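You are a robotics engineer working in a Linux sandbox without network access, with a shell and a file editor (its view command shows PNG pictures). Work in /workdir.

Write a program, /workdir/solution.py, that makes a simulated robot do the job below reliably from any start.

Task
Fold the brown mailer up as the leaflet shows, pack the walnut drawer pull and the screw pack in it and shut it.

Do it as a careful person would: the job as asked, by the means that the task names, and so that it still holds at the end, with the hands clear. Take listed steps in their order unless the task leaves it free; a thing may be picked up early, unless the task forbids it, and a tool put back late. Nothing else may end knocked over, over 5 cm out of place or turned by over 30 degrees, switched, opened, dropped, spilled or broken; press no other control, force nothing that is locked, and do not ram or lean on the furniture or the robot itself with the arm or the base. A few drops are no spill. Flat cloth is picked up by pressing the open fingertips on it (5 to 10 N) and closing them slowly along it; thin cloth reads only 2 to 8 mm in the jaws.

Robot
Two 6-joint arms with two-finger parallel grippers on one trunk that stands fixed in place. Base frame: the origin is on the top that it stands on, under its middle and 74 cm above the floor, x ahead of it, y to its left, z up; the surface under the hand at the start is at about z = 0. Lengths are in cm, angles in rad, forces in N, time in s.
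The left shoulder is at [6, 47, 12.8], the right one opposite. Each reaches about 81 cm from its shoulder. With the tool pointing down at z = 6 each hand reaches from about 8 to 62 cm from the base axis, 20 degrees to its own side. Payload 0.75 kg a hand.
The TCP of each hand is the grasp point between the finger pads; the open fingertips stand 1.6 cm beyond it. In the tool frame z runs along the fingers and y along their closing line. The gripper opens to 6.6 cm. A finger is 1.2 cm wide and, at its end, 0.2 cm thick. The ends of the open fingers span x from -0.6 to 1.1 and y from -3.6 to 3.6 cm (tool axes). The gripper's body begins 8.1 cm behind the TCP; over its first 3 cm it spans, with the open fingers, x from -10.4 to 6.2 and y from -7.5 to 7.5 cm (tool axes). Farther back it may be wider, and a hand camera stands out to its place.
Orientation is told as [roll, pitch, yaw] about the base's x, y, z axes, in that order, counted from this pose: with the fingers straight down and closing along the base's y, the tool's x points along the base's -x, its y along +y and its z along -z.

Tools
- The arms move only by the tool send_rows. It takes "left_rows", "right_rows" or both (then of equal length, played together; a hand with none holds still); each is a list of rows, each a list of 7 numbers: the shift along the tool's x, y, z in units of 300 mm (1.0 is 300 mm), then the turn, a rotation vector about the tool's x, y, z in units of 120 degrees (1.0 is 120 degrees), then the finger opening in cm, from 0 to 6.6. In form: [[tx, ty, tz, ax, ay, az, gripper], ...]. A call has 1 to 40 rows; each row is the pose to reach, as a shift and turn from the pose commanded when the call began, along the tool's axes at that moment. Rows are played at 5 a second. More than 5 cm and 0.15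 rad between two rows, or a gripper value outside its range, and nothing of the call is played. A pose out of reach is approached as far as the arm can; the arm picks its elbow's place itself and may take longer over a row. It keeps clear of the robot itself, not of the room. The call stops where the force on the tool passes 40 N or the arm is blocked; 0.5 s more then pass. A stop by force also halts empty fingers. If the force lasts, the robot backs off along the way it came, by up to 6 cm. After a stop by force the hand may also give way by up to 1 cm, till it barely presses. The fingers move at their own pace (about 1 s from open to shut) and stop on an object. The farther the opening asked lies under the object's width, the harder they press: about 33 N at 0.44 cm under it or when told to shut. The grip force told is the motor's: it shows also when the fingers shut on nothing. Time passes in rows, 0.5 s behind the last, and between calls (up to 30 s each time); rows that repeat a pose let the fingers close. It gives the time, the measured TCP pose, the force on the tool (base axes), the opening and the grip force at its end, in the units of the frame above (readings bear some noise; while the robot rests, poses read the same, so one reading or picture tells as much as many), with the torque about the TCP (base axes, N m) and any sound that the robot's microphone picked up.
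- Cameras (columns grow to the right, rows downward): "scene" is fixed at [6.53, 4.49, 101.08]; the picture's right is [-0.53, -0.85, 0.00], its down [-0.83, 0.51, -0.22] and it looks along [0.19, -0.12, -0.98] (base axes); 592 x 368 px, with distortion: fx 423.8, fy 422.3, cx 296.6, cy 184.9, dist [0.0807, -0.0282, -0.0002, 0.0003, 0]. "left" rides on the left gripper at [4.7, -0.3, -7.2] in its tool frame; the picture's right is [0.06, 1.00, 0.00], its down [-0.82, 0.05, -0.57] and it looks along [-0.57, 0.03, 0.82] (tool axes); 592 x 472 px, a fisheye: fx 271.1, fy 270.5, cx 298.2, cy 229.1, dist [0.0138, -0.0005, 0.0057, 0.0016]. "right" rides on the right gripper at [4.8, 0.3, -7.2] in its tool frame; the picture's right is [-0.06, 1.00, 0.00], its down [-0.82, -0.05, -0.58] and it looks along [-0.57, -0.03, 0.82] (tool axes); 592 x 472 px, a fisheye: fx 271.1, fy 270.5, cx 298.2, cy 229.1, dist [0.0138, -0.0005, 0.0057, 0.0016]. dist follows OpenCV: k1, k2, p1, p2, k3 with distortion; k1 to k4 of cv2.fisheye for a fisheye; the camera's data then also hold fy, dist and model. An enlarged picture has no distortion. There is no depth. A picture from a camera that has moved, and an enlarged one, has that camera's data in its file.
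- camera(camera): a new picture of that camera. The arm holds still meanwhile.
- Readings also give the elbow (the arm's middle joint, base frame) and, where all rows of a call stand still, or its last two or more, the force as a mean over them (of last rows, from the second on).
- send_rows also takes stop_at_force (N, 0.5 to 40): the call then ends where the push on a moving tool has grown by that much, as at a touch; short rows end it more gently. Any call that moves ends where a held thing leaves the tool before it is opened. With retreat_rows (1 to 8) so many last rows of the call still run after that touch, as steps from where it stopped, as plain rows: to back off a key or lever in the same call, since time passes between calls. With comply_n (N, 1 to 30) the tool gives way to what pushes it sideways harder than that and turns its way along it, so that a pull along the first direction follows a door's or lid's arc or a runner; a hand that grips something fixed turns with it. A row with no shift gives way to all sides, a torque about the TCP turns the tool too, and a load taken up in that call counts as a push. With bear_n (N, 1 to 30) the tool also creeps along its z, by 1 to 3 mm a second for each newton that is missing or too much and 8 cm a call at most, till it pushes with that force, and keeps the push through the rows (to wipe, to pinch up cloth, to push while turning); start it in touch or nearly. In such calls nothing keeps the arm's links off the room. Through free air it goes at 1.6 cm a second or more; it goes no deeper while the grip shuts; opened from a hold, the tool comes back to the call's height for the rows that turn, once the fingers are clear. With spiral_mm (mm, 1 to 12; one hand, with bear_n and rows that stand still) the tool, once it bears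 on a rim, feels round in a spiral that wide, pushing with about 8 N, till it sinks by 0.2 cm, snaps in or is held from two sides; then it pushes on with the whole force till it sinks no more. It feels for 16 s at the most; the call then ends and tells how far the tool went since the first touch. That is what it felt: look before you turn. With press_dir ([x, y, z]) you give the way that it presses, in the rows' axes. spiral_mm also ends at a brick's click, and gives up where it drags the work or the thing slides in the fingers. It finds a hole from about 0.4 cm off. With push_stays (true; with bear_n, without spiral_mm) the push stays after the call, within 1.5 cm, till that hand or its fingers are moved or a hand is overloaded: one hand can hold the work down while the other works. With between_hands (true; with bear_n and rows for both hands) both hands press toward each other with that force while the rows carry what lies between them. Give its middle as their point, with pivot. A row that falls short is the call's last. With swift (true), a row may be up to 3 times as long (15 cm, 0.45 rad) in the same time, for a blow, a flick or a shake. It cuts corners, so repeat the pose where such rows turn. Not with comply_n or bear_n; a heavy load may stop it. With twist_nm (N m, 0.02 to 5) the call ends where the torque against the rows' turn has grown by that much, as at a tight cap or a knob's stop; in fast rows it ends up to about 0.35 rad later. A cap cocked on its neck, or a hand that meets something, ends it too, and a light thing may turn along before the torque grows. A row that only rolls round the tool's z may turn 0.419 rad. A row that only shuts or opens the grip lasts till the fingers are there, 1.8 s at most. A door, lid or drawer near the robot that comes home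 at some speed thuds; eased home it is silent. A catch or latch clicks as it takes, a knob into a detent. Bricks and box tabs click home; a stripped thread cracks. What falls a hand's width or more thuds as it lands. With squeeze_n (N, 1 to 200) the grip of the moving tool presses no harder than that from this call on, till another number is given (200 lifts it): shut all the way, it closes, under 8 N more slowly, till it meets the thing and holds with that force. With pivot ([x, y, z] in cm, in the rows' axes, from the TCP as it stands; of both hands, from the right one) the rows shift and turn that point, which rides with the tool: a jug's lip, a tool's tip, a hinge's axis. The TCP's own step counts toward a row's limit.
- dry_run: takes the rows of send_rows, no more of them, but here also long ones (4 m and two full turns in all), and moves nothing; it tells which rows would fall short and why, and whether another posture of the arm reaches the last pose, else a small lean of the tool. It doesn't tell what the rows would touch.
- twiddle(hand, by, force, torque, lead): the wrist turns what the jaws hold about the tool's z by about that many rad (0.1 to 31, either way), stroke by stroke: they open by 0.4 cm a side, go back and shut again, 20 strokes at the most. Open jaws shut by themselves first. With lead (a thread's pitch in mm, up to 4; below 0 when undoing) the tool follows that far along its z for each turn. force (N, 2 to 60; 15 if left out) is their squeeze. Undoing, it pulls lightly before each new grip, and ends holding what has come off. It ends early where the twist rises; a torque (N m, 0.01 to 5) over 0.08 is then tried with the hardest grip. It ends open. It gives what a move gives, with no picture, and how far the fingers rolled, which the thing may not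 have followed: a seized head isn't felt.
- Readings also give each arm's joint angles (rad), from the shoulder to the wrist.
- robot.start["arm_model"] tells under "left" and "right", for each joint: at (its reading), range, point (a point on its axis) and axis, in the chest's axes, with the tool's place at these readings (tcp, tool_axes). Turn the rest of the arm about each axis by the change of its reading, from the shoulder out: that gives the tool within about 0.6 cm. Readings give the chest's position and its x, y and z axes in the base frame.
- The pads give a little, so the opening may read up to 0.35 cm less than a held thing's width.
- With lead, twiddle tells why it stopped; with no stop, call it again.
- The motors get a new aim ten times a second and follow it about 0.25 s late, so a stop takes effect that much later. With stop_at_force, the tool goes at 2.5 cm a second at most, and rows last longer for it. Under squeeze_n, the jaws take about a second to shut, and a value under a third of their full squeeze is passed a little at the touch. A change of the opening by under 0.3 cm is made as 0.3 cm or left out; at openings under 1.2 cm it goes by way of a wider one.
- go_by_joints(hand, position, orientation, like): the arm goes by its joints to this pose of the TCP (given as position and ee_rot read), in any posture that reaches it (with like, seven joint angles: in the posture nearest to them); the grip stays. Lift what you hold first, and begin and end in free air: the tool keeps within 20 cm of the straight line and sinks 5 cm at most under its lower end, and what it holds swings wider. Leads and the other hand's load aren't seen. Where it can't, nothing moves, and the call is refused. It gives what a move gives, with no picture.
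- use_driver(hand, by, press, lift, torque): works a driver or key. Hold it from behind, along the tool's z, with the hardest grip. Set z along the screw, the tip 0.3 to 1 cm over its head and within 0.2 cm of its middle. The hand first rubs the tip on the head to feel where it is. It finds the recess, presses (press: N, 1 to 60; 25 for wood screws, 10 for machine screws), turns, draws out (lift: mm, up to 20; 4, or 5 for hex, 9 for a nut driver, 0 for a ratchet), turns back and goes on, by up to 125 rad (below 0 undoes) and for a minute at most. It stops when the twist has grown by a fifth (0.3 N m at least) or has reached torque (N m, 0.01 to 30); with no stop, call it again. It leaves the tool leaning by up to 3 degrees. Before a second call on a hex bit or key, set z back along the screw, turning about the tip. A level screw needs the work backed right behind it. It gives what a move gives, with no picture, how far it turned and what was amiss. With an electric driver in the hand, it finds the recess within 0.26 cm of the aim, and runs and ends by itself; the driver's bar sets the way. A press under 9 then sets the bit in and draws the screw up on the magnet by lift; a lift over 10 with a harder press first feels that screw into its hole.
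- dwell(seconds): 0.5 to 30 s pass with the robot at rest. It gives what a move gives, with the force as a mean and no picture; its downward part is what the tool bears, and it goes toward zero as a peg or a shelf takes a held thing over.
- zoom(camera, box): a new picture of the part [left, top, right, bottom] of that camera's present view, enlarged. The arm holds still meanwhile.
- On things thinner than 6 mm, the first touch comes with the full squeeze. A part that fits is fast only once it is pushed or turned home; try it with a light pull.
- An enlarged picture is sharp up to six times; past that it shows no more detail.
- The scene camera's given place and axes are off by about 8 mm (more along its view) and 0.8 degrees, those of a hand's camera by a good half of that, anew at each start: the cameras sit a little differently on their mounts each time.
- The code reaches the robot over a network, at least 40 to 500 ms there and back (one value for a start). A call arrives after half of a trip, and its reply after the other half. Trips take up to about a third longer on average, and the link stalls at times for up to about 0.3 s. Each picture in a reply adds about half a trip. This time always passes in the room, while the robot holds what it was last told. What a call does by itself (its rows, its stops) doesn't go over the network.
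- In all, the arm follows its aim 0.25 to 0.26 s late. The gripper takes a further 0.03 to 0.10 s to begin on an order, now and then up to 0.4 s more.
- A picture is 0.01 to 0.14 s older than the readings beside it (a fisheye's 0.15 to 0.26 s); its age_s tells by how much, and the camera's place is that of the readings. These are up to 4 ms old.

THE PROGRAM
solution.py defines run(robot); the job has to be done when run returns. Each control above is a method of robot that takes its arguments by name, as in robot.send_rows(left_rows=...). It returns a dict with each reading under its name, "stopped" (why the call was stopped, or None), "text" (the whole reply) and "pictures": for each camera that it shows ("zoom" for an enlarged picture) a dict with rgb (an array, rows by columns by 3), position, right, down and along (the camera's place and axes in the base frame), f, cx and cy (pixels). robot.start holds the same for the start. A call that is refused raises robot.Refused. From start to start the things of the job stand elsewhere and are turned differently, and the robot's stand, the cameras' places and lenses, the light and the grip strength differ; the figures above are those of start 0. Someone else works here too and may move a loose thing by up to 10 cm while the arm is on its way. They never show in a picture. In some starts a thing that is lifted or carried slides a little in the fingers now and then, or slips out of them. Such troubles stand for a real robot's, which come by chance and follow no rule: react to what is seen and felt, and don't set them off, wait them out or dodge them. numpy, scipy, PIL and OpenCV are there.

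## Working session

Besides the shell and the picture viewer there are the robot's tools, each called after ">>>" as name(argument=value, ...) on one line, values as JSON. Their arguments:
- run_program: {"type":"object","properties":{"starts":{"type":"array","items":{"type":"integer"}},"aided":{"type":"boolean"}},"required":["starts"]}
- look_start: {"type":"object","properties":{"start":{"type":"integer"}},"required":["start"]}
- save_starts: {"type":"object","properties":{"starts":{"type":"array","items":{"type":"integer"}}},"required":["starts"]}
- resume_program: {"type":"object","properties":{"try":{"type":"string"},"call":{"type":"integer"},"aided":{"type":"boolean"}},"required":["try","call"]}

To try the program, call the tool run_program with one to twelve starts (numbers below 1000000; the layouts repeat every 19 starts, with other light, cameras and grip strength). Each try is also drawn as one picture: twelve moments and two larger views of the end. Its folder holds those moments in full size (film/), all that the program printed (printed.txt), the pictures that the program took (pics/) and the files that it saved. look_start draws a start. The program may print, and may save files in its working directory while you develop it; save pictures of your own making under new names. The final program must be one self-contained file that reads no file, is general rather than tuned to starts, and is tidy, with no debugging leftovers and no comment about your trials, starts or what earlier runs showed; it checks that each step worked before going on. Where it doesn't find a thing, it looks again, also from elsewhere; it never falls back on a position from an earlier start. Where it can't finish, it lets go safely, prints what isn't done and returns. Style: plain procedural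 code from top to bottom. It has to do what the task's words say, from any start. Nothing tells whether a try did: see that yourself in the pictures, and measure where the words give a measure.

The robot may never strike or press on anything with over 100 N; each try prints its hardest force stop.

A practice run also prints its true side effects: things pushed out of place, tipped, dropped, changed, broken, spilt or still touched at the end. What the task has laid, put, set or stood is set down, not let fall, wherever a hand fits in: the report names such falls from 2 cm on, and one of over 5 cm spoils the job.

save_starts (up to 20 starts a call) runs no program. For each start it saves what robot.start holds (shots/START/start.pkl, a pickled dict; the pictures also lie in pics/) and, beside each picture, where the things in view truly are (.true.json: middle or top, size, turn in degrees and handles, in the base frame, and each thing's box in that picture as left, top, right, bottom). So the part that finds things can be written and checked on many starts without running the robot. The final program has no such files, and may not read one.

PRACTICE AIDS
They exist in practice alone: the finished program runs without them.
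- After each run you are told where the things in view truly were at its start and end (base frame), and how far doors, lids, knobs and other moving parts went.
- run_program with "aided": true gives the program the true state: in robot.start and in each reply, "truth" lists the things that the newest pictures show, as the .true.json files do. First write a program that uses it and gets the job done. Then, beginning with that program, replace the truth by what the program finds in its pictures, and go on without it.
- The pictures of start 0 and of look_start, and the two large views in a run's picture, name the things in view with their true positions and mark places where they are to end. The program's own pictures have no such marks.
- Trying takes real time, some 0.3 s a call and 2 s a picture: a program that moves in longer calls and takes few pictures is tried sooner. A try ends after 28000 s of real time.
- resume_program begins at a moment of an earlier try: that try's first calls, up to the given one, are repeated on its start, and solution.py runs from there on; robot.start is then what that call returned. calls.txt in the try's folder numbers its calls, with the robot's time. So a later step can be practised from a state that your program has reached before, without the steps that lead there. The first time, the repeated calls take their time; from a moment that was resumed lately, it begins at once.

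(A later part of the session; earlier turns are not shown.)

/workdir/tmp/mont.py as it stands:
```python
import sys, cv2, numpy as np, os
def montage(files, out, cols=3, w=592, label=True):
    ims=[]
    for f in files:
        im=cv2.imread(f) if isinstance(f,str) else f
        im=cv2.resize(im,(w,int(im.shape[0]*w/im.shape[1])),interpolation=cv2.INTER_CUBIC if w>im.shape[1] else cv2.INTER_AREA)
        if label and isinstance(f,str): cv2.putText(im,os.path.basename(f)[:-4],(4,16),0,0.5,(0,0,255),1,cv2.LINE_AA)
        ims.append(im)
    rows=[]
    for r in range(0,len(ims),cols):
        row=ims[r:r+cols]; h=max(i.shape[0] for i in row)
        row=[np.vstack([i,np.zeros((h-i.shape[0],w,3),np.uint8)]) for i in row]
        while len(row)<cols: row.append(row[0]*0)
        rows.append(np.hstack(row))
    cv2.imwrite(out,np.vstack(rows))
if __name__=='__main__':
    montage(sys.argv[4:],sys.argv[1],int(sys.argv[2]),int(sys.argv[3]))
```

>>> run_program(starts=[20,24,32,27,30,36], aided=true)

```text
start 20: the program ran to its end; ended at 605 s after 274 calls; force stops 0; side effects: order box is still touched; picture: runs/046_start20/film.png
truly, at the start (base frame, cm): brown mailer middle [25.0, -3.6, 0.2], turned -59.0 degrees; walnut drawer pull middle [21.8, -32.5, 1.3], turned -1.0 degrees; brown mailer inside top [25.3, -3.4, 0.3], turned -59.0 degrees; screw pack middle [45.5, -14.9, 1.1], turned -134.0 degrees; brown mailer back wall middle [31.7, 0.3, 0.2], turned to -0.0 degrees (shut 90.0, open 0.0); brown mailer left back ear middle [25.8, 9.9, 0.2], turned to 0.0 degrees (shut 90.0, open 0.0); brown mailer lid middle [38.2, 4.2, 0.2], turned to -0.0 degrees (shut 90.0, open 0.0); brown mailer left outer wall middle [18.8, 6.7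, 0.2], turned to -0.0 degrees (shut 90.0, open 0.0); brown mailer left lid wing middle [33.2, 13.0, 0.2], turned to 0.0 degrees (shut 90.0, open 0.0); brown mailer front wall middle [18.3, -7.6, 0.2], turned to 0.0 degrees (shut 90.0, open 0.0); brown mailer right back ear middle [37.3, -9.4, 0.2], turned to 0.0 degrees (shut 90.0, open 0.0); brown mailer left wall top middle [17.3, 9.3, 0.2], turned to -0.0 degrees (shut 90.0, open 0.0); brown mailer right outer wall middle [31.1, -14.0, 0.2], turned to -0.0 degrees (shut 90.0, open 0.0); brown mailer right lid wing middle [43.5, -4.4, 0.2], turned to 0.0 degrees (shut 90.0, open 0.0); brown mailer left front ear middle [12.6, 2.1, 0.2], turned to -0.0 degrees (shut 90.0, open 0.0); brown mailer left inner wall middle [15.8, 11.7, 0.2], turned to -0.0 degrees (shut 90.0, open 0.0)
truly, at the end (base frame, cm): brown mailer middle [17.8, 1.7, 0.2], turned -90.0 degrees; walnut drawer pull middle [31.2, -44.8, 1.3], turned 0.0 degrees; brown mailer inside top [18.2, 1.7, 0.3], turned -90.0 degrees; screw pack middle [37.3, -36.7, 1.1], turned -160.0 degrees; brown mailer left front ear middle [14.8, 10.6, 2.7], turned to 92.2 degrees (shut 90.0, open 0.0); brown mailer left outer wall middle [17.8, 13.7, 0.2], turned to 0.8 degrees (shut 90.0, open 0.0); brown mailer left back ear middle [20.8, 10.6, 2.7], turned to 92.8 degrees (shut 90.0, open 0.0); brown mailer front wall middle [12.6, 1.7, 2.8], turned to 88.6 degrees (shut 90.0, open 0.0); brown mailer left wall top middle [17.8, 16.7, 0.2], turned to -0.6 degrees (shut 90.0, open 0.0); brown mailer left inner wall middle [17.8, 19.6, 0.3], turned to 0.5 degrees (shut 90.0, open 0.0); brown mailer back wall middle [23.0, 1.7, 2.8], turned to 88.5 degrees (shut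 90.0, open 0.0); brown mailer left lid wing middle [23.2, 11.8, 10.5], turned to 0.9 degrees (shut 90.0, open 0.0); brown mailer lid middle [23.2, 1.7, 10.4], turned to 0.1 degrees (shut 90.0, open 0.0); brown mailer right front ear middle [14.8, -7.3, 2.7], turned to 89.4 degrees (shut 90.0, open 0.0); brown mailer right inner wall middle [17.8, -7.0, 3.0], turned to 96.6 degrees (shut 90.0, open 0.0); brown mailer right wall top middle [17.8, -7.3, 5.5], turned to 82.5 degrees (shut 90.0, open 0.0)
truly, parts that move: brown mailer back wall turns from 90 (shut) to 0 (open) degrees: -0 at the start, -0 to 145.9 on the way, 88.5 at the end; brown mailer left back ear turns from 90 (shut) to 0 (open) degrees: 0 at the start, -22.6 to 167.4 on the way, 92.8 at the end; brown mailer lid turns from 90 (shut) to 0 (open) degrees: -0 at the start, -0.1 to 6.6 on the way, 0.1 at the end; brown mailer left outer wall turns from 90 (shut) to 0 (open) degrees: -0 at the start, -0 to 2.2 on the way, 0.8 at the end; brown mailer left lid wing turns from 90 (shut) to 0 (open) degrees: 0 at the start, 0 to 1.2 on the way, 0.9 at the end; brown mailer front wall turns from 90 (shut) to 0 (open) degrees: 0 at the start, 0 to 150.8 on the way, 88.6 at the end; brown mailer right back ear turns from 90 (shut) to 0 (open) degrees: 0 at the start, -22.6 to 163.7 on the way, 89.4 at the end; brown mailer left wall top turns from 90 (shut) to 0 (open) degrees: -0 at the start, -0.8 to 0.9 on the way, -0.6 at the end

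start 24: the program ran to its end; ended at 268 s after 141 calls; force stops 0; side effects: none; picture: runs/046_start24/film.png
truly, at the start (base frame, cm): brown mailer middle [18.2, 7.7, 0.2], turned -105.0 degrees; walnut drawer pull middle [16.1, -28.4, 1.3], turned -128.0 degrees; brown mailer inside top [18.6, 7.6, 0.3], turned -105.0 degrees; screw pack middle [27.0, -25.2, 1.1], turned -168.0 degrees; brown mailer lid middle [33.1, 3.6, 0.2], turned to -0.0 degrees (shut 90.0, open 0.0); brown mailer back wall middle [25.7, 5.6, 0.2], turned to -0.0 degrees (shut 90.0, open 0.0); brown mailer right lid wing middle [30.5, -6.2, 0.2], turned to 0.0 degrees (shut 90.0, open 0.0); brown mailer right back ear middle [22.6, -5.2, 0.2], turned to 0.0 degrees (shut 90.0, open 0.0); brown mailer tuck flap middle [40.1, 1.7, 0.2], turned to -0.0 degrees (shut 90.0, open 0.0); brown mailer right outer wall middle [15.0, -3.9, 0.2], turned to -0.0 degrees (shut 90.0, open 0.0); brown mailer left lid wing middle [35.8, 13.3, 0.2], turned to 0.0 degrees (shut 90.0, open 0.0); brown mailer right wall top middle [14.3, -6.8, 0.2], turned to -0.0 degrees (shut 90.0, open 0.0); brown mailer left back ear middle [28.5, 16.5, 0.2], turned to 0.0 degrees (shut 90.0, open 0.0); brown mailer right inner wall middle [13.5, -9.6, 0.2], turned to 0.0 degrees (shut 90.0, open 0.0); brown mailer front wall middle [10.7, 9.7, 0.2], turned to 0.0 degrees (shut 90.0, open 0.0); brown mailer left outer wall middle [21.4, 19.2, 0.2], turned to -0.0 degrees (shut 90.0, open 0.0)
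truly, at the end (base frame, cm): brown mailer middle [17.0, 0.6, 0.2], turned -95.0 degrees; walnut drawer pull middle [30.3, -44.7, 1.3], turned 180.0 degrees; brown mailer inside top [17.4, 0.6, 0.3], turned -95.0 degrees; screw pack middle [36.0, -37.0, 1.1], turned -160.0 degrees; brown mailer right back ear middle [23.8, -11.2, 0.2], turned to 0.1 degrees (shut 90.0, open 0.0); brown mailer left back ear middle [25.6, 11.2, 0.2], turned to 0.1 degrees (shut 90.0, open 0.0); brown mailer left outer wall middle [18.0, 12.6, 0.2], turned to 0.0 degrees (shut 90.0, open 0.0); brown mailer right outer wall middle [16.1, -11.3, 0.2], turned to -0.0 degrees (shut 90.0, open 0.0); brown mailer right wall top middle [15.8, -14.3, 0.2], turned to 0.4 degrees (shut 90.0, open 0.0); brown mailer left wall top middle [18.2, 15.6, 0.2], turned to 0.1 degrees (shut 90.0, open 0.0); brown mailer right inner wall middle [15.6, -17.2, 0.2], turned to 0.1 degrees (shut 90.0, open 0.0); brown mailer left inner wall middle [18.4, 18.5, 0.2], turned to 0.0 degrees (shut 90.0, open 0.0); brown mailer back wall middle [24.8, 0.0, 0.2], turned to -0.0 degrees (shut 90.0, open 0.0); brown mailer right lid wing middle [31.7, -10.7, 0.2], turned to 0.1 degrees (shut 90.0, open 0.0); brown mailer left front ear middle [10.3, 12.4, 0.2], turned to 0.1 degrees (shut 90.0, open 0.0); brown mailer left lid wing middle [33.3, 9.5, 0.2], turned to 0.1 degrees (shut 90.0, open 0.0)
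truly, parts that move: brown mailer lid turns from 90 (shut) to 0 (open) degrees: -0 at the start, -0 to -0 on the way, 0 at the end; brown mailer back wall turns from 90 (shut) to 0 (open) degrees: -0 at the start, -0 to -0 on the way, -0 at the end; brown mailer right lid wing turns from 90 (shut) to 0 (open) degrees: 0 at the start, 0 to 0.1 on the way, 0.1 at the end; brown mailer right back ear turns from 90 (shut) to 0 (open) degrees: 0 at the start, 0 to 0.1 on the way, 0.1 at the end; brown mailer tuck flap turns from 90 (shut) to 0 (open) degrees: -0 at the start, -0 to -0 on the way, -0 at the end; brown mailer right outer wall turns from 90 (shut) to 0 (open) degrees: -0 at the start, -0 to -0 on the way, -0 at the end; brown mailer left lid wing turns from 90 (shut) to 0 (open) degrees: 0 at the start, 0 to 0.1 on the way, 0.1 at the end; brown mailer right wall top turns from 90 (shut) to 0 (open) degrees: -0 at the start, -0 to 0.4 on the way, 0.4 at the end

start 32: the program ran to its end; ended at 795 s after 312 calls; force stops 3, the hardest at 43 N; side effects: order box is still touched; picture: runs/046_start32/film.png
truly, at the start (base frame, cm): brown mailer middle [15.7, -2.2, 0.2], turned 79.0 degrees; walnut drawer pull middle [34.1, 9.7, 1.3], turned -40.0 degrees; brown mailer inside top [15.4, -2.1, 0.3], turned 79.0 degrees; screw pack middle [11.0, 22.1, 1.1], turned 71.0 degrees; brown mailer front wall middle [23.4, -3.7, 0.2], turned to 0.0 degrees (shut 90.0, open 0.0); brown mailer right front ear middle [25.4, 7.4, 0.2], turned to -0.0 degrees (shut 90.0, open 0.0); brown mailer left front ear middle [21.1, -14.7, 0.2], turned to -0.0 degrees (shut 90.0, open 0.0); brown mailer right outer wall middle [18.0, 9.6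, 0.2], turned to -0.0 degrees (shut 90.0, open 0.0); brown mailer left outer wall middle [13.5, -14.0, 0.2], turned to -0.0 degrees (shut 90.0, open 0.0); brown mailer right wall top middle [18.6, 12.5, 0.2], turned to -0.0 degrees (shut 90.0, open 0.0); brown mailer left wall top middle [12.9, -16.9, 0.2], turned to -0.0 degrees (shut 90.0, open 0.0); brown mailer right inner wall middle [19.1, 15.4, 0.2], turned to 0.0 degrees (shut 90.0, open 0.0); brown mailer left inner wall middle [12.3, -19.7, 0.2], turned to -0.0 degrees (shut 90.0, open 0.0); brown mailer back wall middle [8.1, -0.7, 0.2], turned to -0.0 degrees (shut 90.0, open 0.0); brown mailer right back ear middle [10.4, 10.3, 0.2], turned to 0.0 degrees (shut 90.0, open 0.0); brown mailer left back ear middle [6.1, -11.8, 0.2], turned to 0.0 degrees (shut 90.0, open 0.0)
truly, at the end (base frame, cm): brown mailer middle [17.9, -0.7, 0.2], turned -91.0 degrees; brown mailer inside top [18.3, -0.7, 0.3], turned -91.0 degrees; brown mailer right front ear middle [14.7, -9.6, 2.7], turned to 89.4 degrees (shut 90.0, open 0.0); brown mailer right inner wall middle [17.7, -9.3, 3.0], turned to 100.6 degrees (shut 90.0, open 0.0); brown mailer right outer wall middle [17.6, -10.0, 2.8], turned to 89.6 degrees (shut 90.0, open 0.0); brown mailer right wall top middle [17.6, -9.7, 5.5], turned to 78.5 degrees (shut 90.0, open 0.0); brown mailer front wall middle [12.7, -0.5, 2.8], turned to 89.4 degrees (shut 90.0, open 0.0); brown mailer right back ear middle [20.6, -9.7, 2.7], turned to 89.4 degrees (shut 90.0, open 0.0); brown mailer back wall middle [23.1, -0.8, 2.8], turned to 88.7 degrees (shut 90.0, open 0.0); brown mailer right lid wing middle [22.6, -10.9, 10.5], turned to 11.1 degrees (shut 90.0, open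 0.0); brown mailer lid middle [23.3, -0.8, 10.4], turned to -0.0 degrees (shut 90.0, open 0.0); brown mailer left front ear middle [15.2, 8.5, 2.7], turned to 87.8 degrees (shut 90.0, open 0.0); brown mailer left back ear middle [21.1, 8.4, 2.7], turned to 87.3 degrees (shut 90.0, open 0.0); brown mailer left outer wall middle [18.2, 10.3, 2.3], turned to 52.2 degrees (shut 90.0, open 0.0); brown mailer left inner wall middle [18.2, 10.7, 7.4], turned to 1.5 degrees (shut 90.0, open 0.0); brown mailer tuck flap middle [23.4, -0.8, 17.7], turned to 0.3 degrees (shut 90.0, open 0.0)
truly, parts that move: brown mailer front wall turns from 90 (shut) to 0 (open) degrees: 0 at the start, 0 to 147.7 on the way, 89.4 at the end; brown mailer right front ear turns from 90 (shut) to 0 (open) degrees: -0 at the start, -32 to 161.8 on the way, 89.4 at the end; brown mailer left front ear turns from 90 (shut) to 0 (open) degrees: -0 at the start, -32.1 to 112 on the way, 87.8 at the end; brown mailer right outer wall turns from 90 (shut) to 0 (open) degrees: -0 at the start, -0.1 to 90.6 on the way, 89.6 at the end; brown mailer left outer wall turns from 90 (shut) to 0 (open) degrees: -0 at the start, -0.1 to 91.2 on the way, 52.2 at the end; brown mailer right wall top turns from 90 (shut) to 0 (open) degrees: -0 at the start, -0.6 to 79.9 on the way, 78.5 at the end; brown mailer left wall top turns from 90 (shut) to 0 (open) degrees: -0 at the start, -0.7 to 98.9 on the way, 58.9 at the end; brown mailer right inner wall turns from 90 (shut) to 0 (open) degrees: 0 at the start, 0 to 111.8 on the way, 100.6 at the end

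start 27: the program ran to its end; ended at 78 s after 52 calls; force stops 0; side effects: none; picture: runs/046_start27/film.png
truly, at the start (base frame, cm): brown mailer middle [26.9, -0.2, 0.2], turned -51.0 degrees; walnut drawer pull middle [39.9, -33.7, 1.3], turned -151.0 degrees; brown mailer inside top [27.2, 0.0, 0.3], turned -51.0 degrees; screw pack middle [16.4, -33.7, 1.1], turned -50.0 degrees; brown mailer back wall middle [33.0, 4.7, 0.2], turned to -0.0 degrees (shut 90.0, open 0.0); brown mailer front wall middle [20.9, -5.1, 0.2], turned to 0.0 degrees (shut 90.0, open 0.0); brown mailer right outer wall middle [34.4, -9.6, 0.2], turned to -0.0 degrees (shut 90.0, open 0.0); brown mailer right back ear middle [39.9, -4.2, 0.2], turned to 0.0 degrees (shut 90.0, open 0.0); brown mailer right front ear middle [28.0, -13.8, 0.2], turned to -0.0 degrees (shut 90.0, open 0.0); brown mailer left outer wall middle [19.4, 9.1, 0.2], turned to -0.0 degrees (shut 90.0, open 0.0); brown mailer right wall top middle [36.3, -11.9, 0.2], turned to -0.0 degrees (shut 90.0, open 0.0); brown mailer left back ear middle [25.9, 13.3, 0.2], turned to 0.0 degrees (shut 90.0, open 0.0); brown mailer lid middle [39.0, 9.5, 0.2], turned to -0.0 degrees (shut 90.0, open 0.0); brown mailer left front ear middle [13.9, 3.7, 0.2], turned to -0.0 degrees (shut 90.0, open 0.0); brown mailer right inner wall middle [38.1, -14.2, 0.2], turned to 0.0 degrees (shut 90.0, open 0.0); brown mailer left wall top middle [17.5, 11.5, 0.2], turned to -0.0 degrees (shut 90.0, open 0.0)
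truly, at the end (base frame, cm): brown mailer middle [26.9, -0.2, 0.2], turned -51.0 degrees; walnut drawer pull middle [30.7, -45.2, 1.3], turned 179.0 degrees; brown mailer inside top [27.2, 0.0, 0.3], turned -51.0 degrees; screw pack middle [16.4, -33.7, 1.1], turned -50.0 degrees; brown mailer right front ear middle [28.0, -13.8, 0.2], turned to -0.0 degrees (shut 90.0, open 0.0); brown mailer left inner wall middle [15.7, 13.7, 0.2], turned to -0.0 degrees (shut 90.0, open 0.0); brown mailer front wall middle [20.9, -5.1, 0.2], turned to 0.0 degrees (shut 90.0, open 0.0); brown mailer left back ear middle [25.9, 13.3, 0.2], turned to 0.0 degrees (shut 90.0, open 0.0); brown mailer left wall top middle [17.5, 11.5, 0.2], turned to -0.0 degrees (shut 90.0, open 0.0); brown mailer right inner wall middle [38.1, -14.2, 0.2], turned to 0.0 degrees (shut 90.0, open 0.0); brown mailer right wall top middle [36.3, -11.9, 0.2], turned to -0.0 degrees (shut 90.0, open 0.0); brown mailer left outer wall middle [19.4, 9.1, 0.2], turned to -0.0 degrees (shut 90.0, open 0.0); brown mailer left lid wing middle [32.7, 17.4, 0.2], turned to 0.0 degrees (shut 90.0, open 0.0); brown mailer right outer wall middle [34.4, -9.6, 0.2], turned to -0.0 degrees (shut 90.0, open 0.0); brown mailer left front ear middle [13.9, 3.7, 0.2], turned to -0.0 degrees (shut 90.0, open 0.0); brown mailer back wall middle [33.0, 4.7, 0.2], turned to -0.0 degrees (shut 90.0, open 0.0)
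truly, parts that move: brown mailer back wall turns from 90 (shut) to 0 (open) degrees: -0 at the start, -0 to -0 on the way, -0 at the end; brown mailer front wall turns from 90 (shut) to 0 (open) degrees: 0 at the start, 0 to 0 on the way, 0 at the end; brown mailer right outer wall turns from 90 (shut) to 0 (open) degrees: -0 at the start, -0 to -0 on the way, -0 at the end; brown mailer right back ear turns from 90 (shut) to 0 (open) degrees: 0 at the start, 0 to 0 on the way, 0 at the end; brown mailer right front ear turns from 90 (shut) to 0 (open) degrees: -0 at the start, -0 to -0 on the way, -0 at the end; brown mailer left outer wall turns from 90 (shut) to 0 (open) degrees: -0 at the start, -0 to -0 on the way, -0 at the end; brown mailer right wall top turns from 90 (shut) to 0 (open) degrees: -0 at the start, -0 to -0 on the way, -0 at the end; brown mailer left back ear turns from 90 (shut) to 0 (open) degrees: 0 at the start, 0 to 0 on the way, 0 at the end

start 30: the program ran to its end; ended at 605 s after 285 calls; force stops 4, the hardest at 43 N; side effects: order box is still touched; picture: runs/046_start30/film.png
truly, at the start (base frame, cm): brown mailer middle [31.1, -0.8, 0.2], turned -116.0 degrees; walnut drawer pull middle [11.6, -23.5, 1.3], turned -98.0 degrees; brown mailer inside top [31.4, -1.0, 0.3], turned -116.0 degrees; screw pack middle [42.6, -31.2, 1.1], turned 95.0 degrees; brown mailer front wall middle [24.1, 2.6, 0.2], turned to 0.0 degrees (shut 90.0, open 0.0); brown mailer back wall middle [38.1, -4.3, 0.2], turned to -0.0 degrees (shut 90.0, open 0.0); brown mailer right outer wall middle [25.8, -11.6, 0.2], turned to -0.0 degrees (shut 90.0, open 0.0); brown mailer right front ear middle [19.3,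 -7.5, 0.2], turned to -0.0 degrees (shut 90.0, open 0.0); brown mailer left outer wall middle [36.4, 10.0, 0.2], turned to -0.0 degrees (shut 90.0, open 0.0); brown mailer left front ear middle [29.1, 12.6, 0.2], turned to -0.0 degrees (shut 90.0, open 0.0); brown mailer right wall top middle [24.5, -14.3, 0.2], turned to -0.0 degrees (shut 90.0, open 0.0); brown mailer right back ear middle [33.0, -14.3, 0.2], turned to 0.0 degrees (shut 90.0, open 0.0); brown mailer left back ear middle [42.9, 5.9, 0.2], turned to 0.0 degrees (shut 90.0, open 0.0); brown mailer left wall top middle [37.7, 12.6, 0.2], turned to -0.0 degrees (shut 90.0, open 0.0); brown mailer right inner wall middle [23.2, -16.9, 0.2], turned to 0.0 degrees (shut 90.0, open 0.0); brown mailer lid middle [44.9, -7.6, 0.2], turned to -0.0 degrees (shut 90.0, open 0.0)
truly, at the end (base frame, cm): brown mailer middle [17.7, 4.4, 0.2], turned -93.0 degrees; walnut drawer pull middle [30.2, -44.8, 1.3], turned -179.0 degrees; brown mailer inside top [18.1, 4.4, 0.3], turned -93.0 degrees; screw pack middle [36.3, -37.0, 1.1], turned 18.0 degrees; brown mailer left front ear middle [15.1, 13.5, 2.8], turned to 90.6 degrees (shut 90.0, open 0.0); brown mailer left outer wall middle [18.3, 16.4, 0.2], turned to 0.1 degrees (shut 90.0, open 0.0); brown mailer front wall middle [12.4, 4.7, 2.8], turned to 85.8 degrees (shut 90.0, open 0.0); brown mailer left back ear middle [21.4, 13.2, 2.9], turned to 90.2 degrees (shut 90.0, open 0.0); brown mailer left wall top middle [18.4, 19.4, 0.2], turned to -0.5 degrees (shut 90.0, open 0.0); brown mailer left inner wall middle [18.6, 22.3, 0.2], turned to 0.5 degrees (shut 90.0, open 0.0); brown mailer back wall middle [23.2, 4.2, 2.8], turned to 83.4 degrees (shut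 90.0, open 0.0); brown mailer left lid wing middle [24.5, 14.2, 10.5], turned to 0.6 degrees (shut 90.0, open 0.0); brown mailer lid middle [24.1, 4.1, 10.4], turned to 0.1 degrees (shut 90.0, open 0.0); brown mailer right front ear middle [14.2, -4.5, 2.8], turned to 89.2 degrees (shut 90.0, open 0.0); brown mailer right back ear middle [20.6, -4.7, 2.9], turned to 89.7 degrees (shut 90.0, open 0.0); brown mailer right outer wall middle [17.2, -6.6, 2.3], turned to 52.0 degrees (shut 90.0, open 0.0)
truly, parts that move: brown mailer front wall turns from 90 (shut) to 0 (open) degrees: 0 at the start, 0 to 148.1 on the way, 85.8 at the end; brown mailer back wall turns from 90 (shut) to 0 (open) degrees: -0 at the start, -0 to 146.8 on the way, 83.4 at the end; brown mailer right outer wall turns from 90 (shut) to 0 (open) degrees: -0 at the start, -0.1 to 91.6 on the way, 52 at the end; brown mailer right front ear turns from 90 (shut) to 0 (open) degrees: -0 at the start, -33.4 to 161.1 on the way, 89.2 at the end; brown mailer left outer wall turns from 90 (shut) to 0 (open) degrees: -0 at the start, -0.1 to 2.1 on the way, 0.1 at the end; brown mailer left front ear turns from 90 (shut) to 0 (open) degrees: -0 at the start, -33.5 to 162.7 on the way, 90.6 at the end; brown mailer right wall top turns from 90 (shut) to 0 (open) degrees: -0 at the start, -0.6 to 89.9 on the way, 63.6 at the end; brown mailer right back ear turns from 90 (shut) to 0 (open) degrees: 0 at the start, -25.2 to 140.7 on the way, 89.7 at the end

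start 36: the program ran to its end; ended at 300 s after 245 calls; force stops 15, the hardest at 40 N; side effects: order box is still touched; picture: runs/046_start36/film.png
truly, at the start (base frame, cm): brown mailer middle [14.0, -0.8, 0.2], turned -98.0 degrees; walnut drawer pull middle [19.1, -34.6, 1.3], turned -156.0 degrees; brown mailer inside top [14.4, -0.9, 0.3], turned -98.0 degrees; screw pack middle [30.0, -23.6, 1.1], turned 63.0 degrees; brown mailer right inner wall middle [11.4, -18.5, 0.2], turned to 0.0 degrees (shut 90.0, open 0.0); brown mailer right lid wing middle [27.9, -13.1, 0.2], turned to 0.0 degrees (shut 90.0, open 0.0); brown mailer right back ear middle [20.0, -13.0, 0.2], turned to 0.0 degrees (shut 90.0, open 0.0); brown mailer right wall top middle [11.9, -15.6, 0.2], turned to -0.0 degrees (shut 90.0, open 0.0); brown mailer right outer wall middle [12.3, -12.7, 0.2], turned to -0.0 degrees (shut 90.0, open 0.0); brown mailer left inner wall middle [16.6, 16.9, 0.2], turned to -0.0 degrees (shut 90.0, open 0.0)
truly, at the end (base frame, cm): brown mailer middle [12.7, -4.6, 0.2], turned -2.0 degrees; walnut drawer pull middle [31.9, -44.5, 1.3], turned -179.0 degrees; brown mailer inside top [12.7, -5.0, 0.0], turned -2.0 degrees; screw pack middle [37.6, -36.3, 1.1], turned 22.0 degrees; brown mailer back wall middle [12.4, -12.4, 0.2], turned to -0.0 degrees (shut 90.0, open 0.0); brown mailer right back ear middle [23.7, -12.7, 0.2], turned to -1.6 degrees (shut 90.0, open 0.0); brown mailer right front ear middle [24.3, 2.6, 0.2], turned to -0.7 degrees (shut 90.0, open 0.0); brown mailer right outer wall middle [24.7, -5.1, 0.2], turned to -0.0 degrees (shut 90.0, open 0.0); brown mailer front wall middle [13.1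, 3.2, 0.2], turned to -0.9 degrees (shut 90.0, open 0.0); brown mailer right wall top middle [27.7, -5.2, 0.2], turned to -0.5 degrees (shut 90.0, open 0.0); brown mailer lid middle [12.1, -20.0, 0.2], turned to 0.0 degrees (shut 90.0, open 0.0); brown mailer right lid wing middle [22.2, -20.5, 0.2], turned to -0.3 degrees (shut 90.0, open 0.0); brown mailer right inner wall middle [30.6, -5.3, 0.2], turned to -0.7 degrees (shut 90.0, open 0.0); brown mailer left back ear middle [1.2, -11.8, 0.2], turned to -1.0 degrees (shut 90.0, open 0.0); brown mailer left outer wall middle [0.8, -4.1, 0.2], turned to -0.1 degrees (shut 90.0, open 0.0); brown mailer left lid wing middle [2.0, -19.7, 0.2], turned to -1.1 degrees (shut 90.0, open 0.0)
truly, parts that move: brown mailer right inner wall turns from 90 (shut) to 0 (open) degrees: 0 at the start, -1 to 0.1 on the way, -0.7 at the end; brown mailer right lid wing turns from 90 (shut) to 0 (open) degrees: 0 at the start, -0.3 to 0 on the way, -0.3 at the end; brown mailer right back ear turns from 90 (shut) to 0 (open) degrees: 0 at the start, -2.5 to 0.1 on the way, -1.6 at the end; brown mailer right wall top turns from 90 (shut) to 0 (open) degrees: -0 at the start, -0.9 to 0.2 on the way, -0.5 at the end; brown mailer right outer wall turns from 90 (shut) to 0 (open) degrees: -0 at the start, -3.8 to -0 on the way, -0 at the end; brown mailer left inner wall turns from 90 (shut) to 0 (open) degrees: -0 at the start, -0.8 to 0.1 on the way, -0.8 at the end; brown mailer left wall top turns from 90 (shut) to 0 (open) degrees: -0 at the start, -0.7 to 0.1 on the way, -0.4 at the end; brown mailer left outer wall turns from 90 (shut) to 0 (open) degrees: -0 at the start, -0.3 to 0.8 on the way, -0.1 at the end
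```

```bash
cd /workdir; ./see 46 | grep -v "None\|MARK [123] " | cut -c1-140
```

```text
== runs/046_start20
[23 28s] survey [ 24.9  -3.9 -59.4] shift [-0.11 -0.33 -0.  ] views 13
[81 129s] survey [ 18.3   0.2 -90.1] shift [ 0.09 -0.24 -0.  ] views 13
[98 164s] see raise_front_wall d[ 0 -1  0] rfe=12/10
[113 205s] see fold_front_wall d[ 0 -1  0] fw=41/41 rfe=4/3
[133 257s] see fold_front_wall d[-1  0  0] fw=89/90 rfe=-22/-22
[133 257s] MARK 4 the front wall: fw=90 lfe=-22 rfe=-22 | 18.2,0.6,-91 | l[-2  2 -1] r[ 2  1 -1]g6.41
[146 284s] see raise_back_wall d[ 0 -1  0] rlw=11/10
[154 316s] see fold_back_wall d[0 0 0] bw=47/44 rlw=11/13?
[170 364s] see fold_back_wall d[-1 -1  0] bw=88/86 rbe=-10/-10 rlw=13/13
[170 364s] MARK 5  the back wall: bw=86 fw=90 lbe=-10 lfe=-22 rbe=-10 rfe=-22 rlw=13 | 18.1,1.4,-91 | l[0 0 0] r[-1  2  2]
[172 364s] see fold_ears d[-1 -1  0] rfe=-22/-22 rbe=-10/-10
[181 396s] see fold_ears d[ 1 -1  0] rfe=91/91 fw=84/85
[190 421s] see fold_ears d[ 0 -1  0] rbe=93/91 bw=83/82
[197 432s] see fold_ears d[ 0 -1  0] lfe=-22/-22 lbe=-10/-10
[206 464s] see fold_ears d[-1 -1  0] lfe=93/92 fw=83/83
[215 489s] see fold_ears d[-1  0  0] lbe=93/93 bw=83/82
[215 489s] MARK 6 ld in the ears: bw=82 fw=83 lbe=93 lfe=92 rbe=91 rfe=91 rlw=12 | 18.2,1.3,-91 | l[ 2 -1  0] r[ 0 -1  0]
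[220 497s] see raise_side d[ 0 -1  0] fw=83/83?
[232 539s] FIT FAILED ('right outer wall',)
[236 539s] FIT FAILED ('right outer wall',)
[241 546s] FIT FAILED ('right outer wall',)
[246 552s] see fold_side d[3 0 0] row=50/48
  ! 256 heard: click
[260 583s] FIT FAILED ('right outer wall', 'right inner wall', 'right wall top')
[264 583s] FIT FAILED ('right outer wall', 'right inner wall', 'right wall top')
[269 594s] FIT FAILED ('right outer wall', 'right inner wall', 'right wall top')
[274 602s] FIT FAILED ('right outer wall', 'right inner wall', 'right wall top')
[274 602s] inspect < _inspect Trouble('the mailer is not to be made out')
[274 602s] MARK fail: bw=88 fw=89 lbe=93 lfe=92 rfe=89 riw=97 rwt=82 | 17.8,1.7,-90 | l[-2  2 -1] r[-1 -1 -1]g6.34
== runs/046_start24
[23 26s] survey [  19.3    7.7 -105.4] shift [ 1.06 -0.03 -0.  ] views 13
[24 26s] spot pack scene [ 28.2 -25.2 170.8] [27.0, -25.2, 1.1] -168.0 0
[30 37s] spot pull scene [ 17.9 -28.3  59.8] [16.1, -28.4, 1.3] -128.0 0
[141 268s]  Trouble('the mailer does not slide to its place')
[141 268s] MARK fail:  | 17.0,0.6,-95 | l[ 0 -2  0] r[ 0  1 -1]
== runs/046_start27
[23 27s] survey [ 27.3  -0.3 -50.7] shift [ 0.41 -0.11  0.  ] views 13
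  ! 39 right hand out of reach, approached as far as the arm can: row 4 (row 4: the arm would meet the robot's body; short by 1.8 cm and 0.0
  ! 40 right hand out of reach, approached as far as the arm can: row 1 (row 1: the arm would meet the robot's body; short by 0.4 cm and 0.0
  ! 43 right hand out of reach, approached as far as the arm can: row 3 (row 3: the arm would meet the robot's body; short by 0.7 cm and 0.0
  ! 47 right hand out of reach, approached as far as the arm can: row 3 (row 3: the arm would meet the robot's body; short by 0.3 cm and 0.0
  ! 48 right hand out of reach, approached as far as the arm can: row 1 (row 1: the arm would meet the robot's body; short by 0.4 cm and 0.0
  ! 51 right hand out of reach, approached as far as the arm can: row 3 (row 3: the arm would meet the robot's body; short by 1.2 cm and 0.0
  ! 52 right hand out of reach, approached as far as the arm can: row 1 (row 1: the arm would meet the robot's body; short by 0.4 cm and 0.0
[52 78s] take Trouble('the screw pack cannot be picked up')
[52 78s] MARK fail:  | 26.9,-0.2,-51 | l[0 0 0] r[0 0 0]g1.25
== runs/046_start30
[23 26s] survey [  31.7   -0.8 -116.1] shift [ 0.59 -0.01 -0.  ] views 13
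[27 34s] spot pack right [ 44.4 -31.2 -88.1] [42.6, -31.2, 1.1] 95.0 0
[81 126s] survey [ 17.9   0.  -90.3] shift [ 0.63  0.01 -0.  ] views 13
[97 159s] see raise_front_wall d[-1 -1  0] rfe=3/1
[111 185s] see raise_front_wall d[-1 -1  0] rfe=13/10
[126 224s] see fold_front_wall d[ 0 -1  0] fw=44/42 rfe=3/2
[146 274s] see fold_front_wall d[-1 -1  0] fw=87/88 rfe=-16/-16
[146 274s] MARK 4 the front wall: fw=88 lfe=-16 rfe=-16 | 17.4,0.3,-91 | l[-2  0  0] r[-1  2 -1]
[159 299s] see raise_back_wall d[0 0 0] rlw=13/12
[167 331s] see fold_back_wall d[-2 -1  0] bw=46/44 rlw=14/14?
[183 378s] see fold_back_wall d[-1  0  0] bw=89/87 rbe=-11/-11 rlw=13/14
[183 378s] MARK 5  the back wall: bw=87 fw=88 lbe=-11 lfe=-16 rbe=-11 rlw=14 | 17.3,1.1,-91 | l[-1  0  0] r[0 1 0]
[185 378s] see fold_ears d[-1  0  0] rfe=-16/-16? rbe=-11/-11
[194 405s] see fold_ears d[-1  0  0] rfe=88/89 fw=84/84
[203 430s] see fold_ears d[-1 -1  0] rbe=89/90? bw=85/84
[210 440s] see fold_ears d[-1  0  0] lfe=-16/-16? lbe=-12/-11
[219 470s] see fold_ears d[-1  0  0] lfe=90/91 fw=85/85
[228 494s] see fold_ears d[-1  2  0] lbe=90/90? bw=84/82
[228 494s] MARK 6 ld in the ears: bw=82 fw=85 lfe=91 rbe=90 rfe=89 rlw=14 | 17.4,1.1,-91 | l[ 1  0 -1]g6.37 r[2 0 0]
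[233 500s] see raise_side d[-1  0  0] fw=84/85?
[245 541s] FIT FAILED ('right outer wall',)
[249 541s] FIT FAILED ('right outer wall',)
[254 547s] FIT FAILED ('right outer wall',)
[259 553s] see fold_side d[ 2  1 -1] row=50/49
  ! 265 stopped in row 2 (right hand): the force on the tool passed its limit at 40 N (the readings are from after the stop)
  ! 266 stopped in row 5 (right hand): the force on the tool passed its limit at 42 N (the readings are from after the stop)
  ! 267 stopped in row 5 (right hand): the force on the tool passed its limit at 40 N (the readings are from after the stop)
  ! 274 stopped in row 2 (right hand): the force on the tool passed its limit at 43 N (the readings are from after the stop)
[277 590s] FIT FAILED ('right outer wall', 'right inner wall', 'right wall top')
[281 590s] see fold_side d[-4  1  0] BAD row=53/52 riw=-26/1? rwt=75/64?
[285 604s] leg < move < _move < roll_over Trouble('the right arm cannot follow its path')
[285 604s] MARK fail: bw=83 fw=86 lbe=90 lfe=91 rbe=90 rfe=89 row=52 | 17.7,4.4,-93 | l[-1  0  0] r[-6  0 -2]g6.42
== runs/046_start32
[23 32s] survey [15.3 -2.2 77.9] shift [-0.44 -0.04 -0.  ] views 13
[108 219s] survey [ 18.1   0.3 -92.4] shift [-0.31 -0.08 -0.  ] views 13
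[124 256s] see raise_front_wall d[-1  0 -2] rfe=11/10
[139 301s] see fold_front_wall d[ 0 -1 -1] fw=47/46 rfe=3/3
[159 357s] see fold_front_wall d[-1  0 -1] fw=88/88 rfe=-15/-15
[159 357s] MARK 4 the front wall: fw=88 lfe=-16 rfe=-15 | 18.3,0.7,-92 | l[-2  1 -1] r[-1  0  0]
[172 386s] see raise_back_wall d[-1  0 -2] rlw=10/8
[180 420s] see fold_back_wall d[-1  0 -1] bw=45/44 rlw=12/12?
[196 472s] see fold_back_wall d[ 0  0 -1] bw=87/86 rbe=-8/-8 rlw=5/11 BAD
[196 472s] MARK 5  the back wall: bw=86 fw=88 lbe=-8 lfe=-16 rbe=-8 rfe=-15 rlw=11 | 17.7,1.4,-93 | l[-2  0  0] r[ 1  0 -1]
[198 472s] see fold_ears d[ 0  0 -1] rfe=-15/-15 rbe=-8/-8
[207 506s] see fold_ears d[ 0  0 -1] rfe=89/90 fw=84/84
[216 532s] see fold_ears d[ 0  0 -1] rbe=90/91 bw=82/81
[223 544s] see fold_ears d[ 0 -1 -1] lfe=-16/-16 lbe=-8/-8
[232 575s] see fold_ears d[ 0  0 -1] lfe=88/89 fw=82/82
[241 603s] see fold_ears d[ 0  0 -1] lbe=91/92 bw=80/80
[241 603s] MARK 6 ld in the ears: bw=80 fw=82 lbe=92 lfe=89 rbe=91 rfe=90 rlw=11 | 17.9,1.3,-93 | l[ 0 -1  1]g6.40 r[ 1 -1  0]
[246 611s] see raise_side d[ 0  0 -1] fw=82/82?
[258 656s] see fold_side d[ 2  3 -1] BAD row=50/49
  ! 269 heard: click
[273 687s] see fold_side d[ 0  1 -1] row=89/90 riw=94/100 rwt=83/79
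[273 687s] MARK 7 ight side wall: bw=88 fw=88 lbe=92 lfe=89 rfe=89 riw=100 row=90 rwt=79 | 17.5,1.5,-92 | l[-1  0 -1] r[-1  0 -3]
[278 696s] see raise_side d[ 0  0 -1] fw=89/88?
[290 743s] see fold_side d[-1 -3 -1] low=50/48
  ! 296 stopped in row 2 (left hand): the force on the tool passed its limit at 40 N (the readings are from after the stop)
  ! 297 stopped in row 5 (left hand): the force on the tool passed its limit at 43 N (the readings are from after the stop)
  ! 298 stopped in row 5 (left hand): the force on the tool passed its limit at 40 N (the readings are from after the stop)
[308 784s] see fold_side d[-2  1 -2] low=55/52 liw=13/2 lwt=46/59?
[312 794s] leg < move < _move < roll_over Trouble('the left arm cannot follow its path')
[312 794s] MARK fail: bw=89 fw=89 lbe=87 lfe=88 low=52 rbe=89 rfe=89 riw=101 rlw=11 row=90 rwt=78 | 17.9,-0.7,-91 | l[-1 -1 -3] r[ 1  1 -1]
== runs/046_start36
[23 23s] survey [  14.6   -0.9 -100.1] shift [ 0.63 -0.13 -0.  ] views 12
[48 66s] see place_blank d[ 0  0 -2] BAD
[54 78s] FIT FAILED ()
[60 78s] FIT FAILED ()
[68 86s] FIT FAILED ()
[76 95s] see place_blank d[  2  -4 178] BAD
  ! 77 stopped in row 20 (left hand): the force on the tool passed its limit at 40 N (the readings are from after the stop)
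[82 107s] FIT FAILED ()
[88 107s] see place_blank d[  1  -2 178] BAD
  ! 89 stopped in row 19 (left hand): the force on the tool passed its limit at 40 N (the readings are from after the stop)
[94 120s] FIT FAILED ()
[100 120s] see place_blank d[  0  -3 178] BAD
  ! 101 stopped in row 21 (left hand): the force on the tool passed its limit at 40 N (the readings are from after the stop)
[106 134s] FIT FAILED ()
[112 134s] see place_blank d[  0  -2 178] BAD
  ! 113 stopped in row 19 (left hand): the force on the tool passed its limit at 40 N (the readings are from after the stop)
[118 147s] FIT FAILED ()
[124 147s] see place_blank d[ -1  -2 178] BAD
  ! 125 stopped in row 19 (left hand): the force on the tool passed its limit at 40 N (the readings are from after the stop)
[130 160s] FIT FAILED ()
[136 160s] see place_blank d[  0  -2 178] BAD
  ! 137 stopped in row 19 (left hand): the force on the tool passed its limit at 40 N (the readings are from after the stop)
[142 173s] FIT FAILED ()
[148 173s] see place_blank d[  0  -2 179] BAD
  ! 149 stopped in row 21 (left hand): the force on the tool passed its limit at 40 N (the readings are from after the stop)
[154 186s] FIT FAILED ()
[160 186s] see place_blank d[ -1  -1 179] BAD
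  ! 161 stopped in row 24 (left hand): the force on the tool passed its limit at 40 N (the readings are from after the stop)
[166 200s] FIT FAILED ()
[172 200s] see place_blank d[ -2  -1 178] BAD
  ! 173 stopped in row 25 (left hand): the force on the tool passed its limit at 40 N (the readings are from after the stop)
[178 214s] FIT FAILED ()
[184 214s] see place_blank d[ -2  -1 178] BAD
  ! 185 stopped in row 26 (left hand): the force on the tool passed its limit at 40 N (the readings are from after the stop)
[190 229s] FIT FAILED ()
[196 229s] see place_blank d[ -1   0 179] BAD
  ! 197 stopped in row 31 (left hand): the force on the tool passed its limit at 40 N (the readings are from after the stop)
[202 244s] FIT FAILED ()
[208 244s] see place_blank d[ -1   0 178] BAD
  ! 209 stopped in row 31 (left hand): the force on the tool passed its limit at 40 N (the readings are from after the stop)
[214 260s] FIT FAILED ()
[220 260s] see place_blank d[ -2  -1 178] BAD
  ! 221 stopped in row 31 (left hand): the force on the tool passed its limit at 40 N (the readings are from after the stop)
[226 275s] FIT FAILED ()
[232 275s] see place_blank d[ -2   0 178] BAD
  ! 233 stopped in row 29 (left hand): the force on the tool passed its limit at 40 N (the readings are from after the stop)
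[238 290s] FIT FAILED ()
[244 290s] see place_blank d[ -1   0 179] BAD
  ! 245 stopped in row 32 (left hand): the force on the tool passed its limit at 40 N (the readings are from after the stop)
[245 300s]  Trouble('the mailer does not slide to its place')
[245 300s] MARK fail: rbe=-2 | 12.7,-4.6,-2 t180 | l[0 0 0] r[0 0 0]
```

```bash
cd /workdir; sed -n '/MARK 2/,/76 95/p' runs/046_start36/trace.txt | cut -c1-150; grep slide runs/046_start24/trace.txt | cut -c1-100 | head -9;  grep slide runs/046_start32/trace.txt | cut -c1-100; ls runs/046_start36/film; d=runs/046_start36/p; python3 tmp/mont.py tmp/a.png 3 500 $d/046* $d/047* $d/048* $d/05[5-7]*
```

```text
[44 63s] MARK 2 he goods aside:  | 14.0,-0.8,-98 | l[-1  0  4] r[1 0 0]
[45 66s] withdraw:  | 14.0,-0.8,-98 | l[-1  0  4] r[-1  0  1]
[48 66s] see place_blank d[ 0  0 -2] BAD
[49 74s] slide_blank:  | 17.1,0.5,-89 t9 | l[0 0 0] r[0 0 0]
[50 76s] withdraw:  | 17.1,0.5,-89 t9 | l[ 1 -1  0] r[0 1 1]
[51 78s] withdraw: rbe=-2 row=-4 | 15.6,-9.2,-89 t7 | l[ 1 -1  0] r[-1  1  0]g0.00
[54 78s] FIT FAILED ()
[60 78s] FIT FAILED ()
[61 85s] withdraw:  | 15.5,-9.3,-89 t9 | l[-1  0  1] r[0 0 2]g0.00
[62 86s] withdraw:  | 20.0,-10.5,-64 t9 | l[-1  0  1] r[1 0 0]g0.00
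[68 86s] FIT FAILED ()
[69 92s] withdraw:  | 25.2,6.4,3 t180 | l[ 1  0 -2] r[0 1 1]
[70 95s] withdraw:  | 25.2,6.4,3 t180 | l[ 1  0 -2] r[ 0  0 -1]
[76 95s] see place_blank d[  2  -4 178] BAD
[51 86s] slide_blank:  | 17.3,-0.1,-83 | l[ 0  2 -1] r[-1  0  0]
[57 99s] slide_blank:  | 17.2,0.6,-94 | l[ 0  0 -1] r[ 1  1 -1]
[63 111s] slide_blank:  | 17.4,-0.4,-86 | l[-1  1  0] r[ 0 -1  0]
[69 123s] slide_blank:  | 17.2,0.5,-94 | l[0 0 0] r[0 1 0]
[75 135s] slide_blank:  | 17.2,-0.5,-86 | l[-1  0  0] r[ 0 -1  0]
[81 147s] slide_blank:  | 17.1,0.5,-94 | l[0 0 0] r[ 0  0 -1]
[87 159s] slide_blank:  | 17.2,-0.5,-86 | l[ 0  1 -1] r[ 0  0 -1]
[93 171s] slide_blank:  | 17.1,0.6,-94 | l[-1  0  0] r[ 1  1 -2]
[99 184s] slide_blank:  | 17.4,-0.6,-85 | l[-1  1 -2] r[-1  0 -2]
[53 109s] slide_blank:  | 22.8,-1.6,50 | l[-1  1  0] r[ 0  0 -1]
[59 125s] slide_blank:  | 22.6,-2.7,19 | l[0 0 0] r[ 1 -1 -1]
[65 141s] slide_blank:  | 21.4,-2.9,-7 | l[0 0 0] r[ 1 -1 -2]
[71 157s] slide_blank:  | 20.1,-2.7,-34 | l[0 0 0] r[ 0  0 -1]
[77 172s] slide_blank:  | 17.2,-0.2,-83 | l[ 0  1 -1] r[ 0  0 -1]
[83 187s] slide_blank:  | 18.4,0.4,-91 | l[0 0 0] r[ 0 -1 -1]
00_0s.png
01_20s.png
02_40s.png
03_74s.png
04_92s.png
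05_116s.png
06_149s.png
07_174s.png
08_201s.png
09_230s.png
10_261s.png
11_300s.png
```

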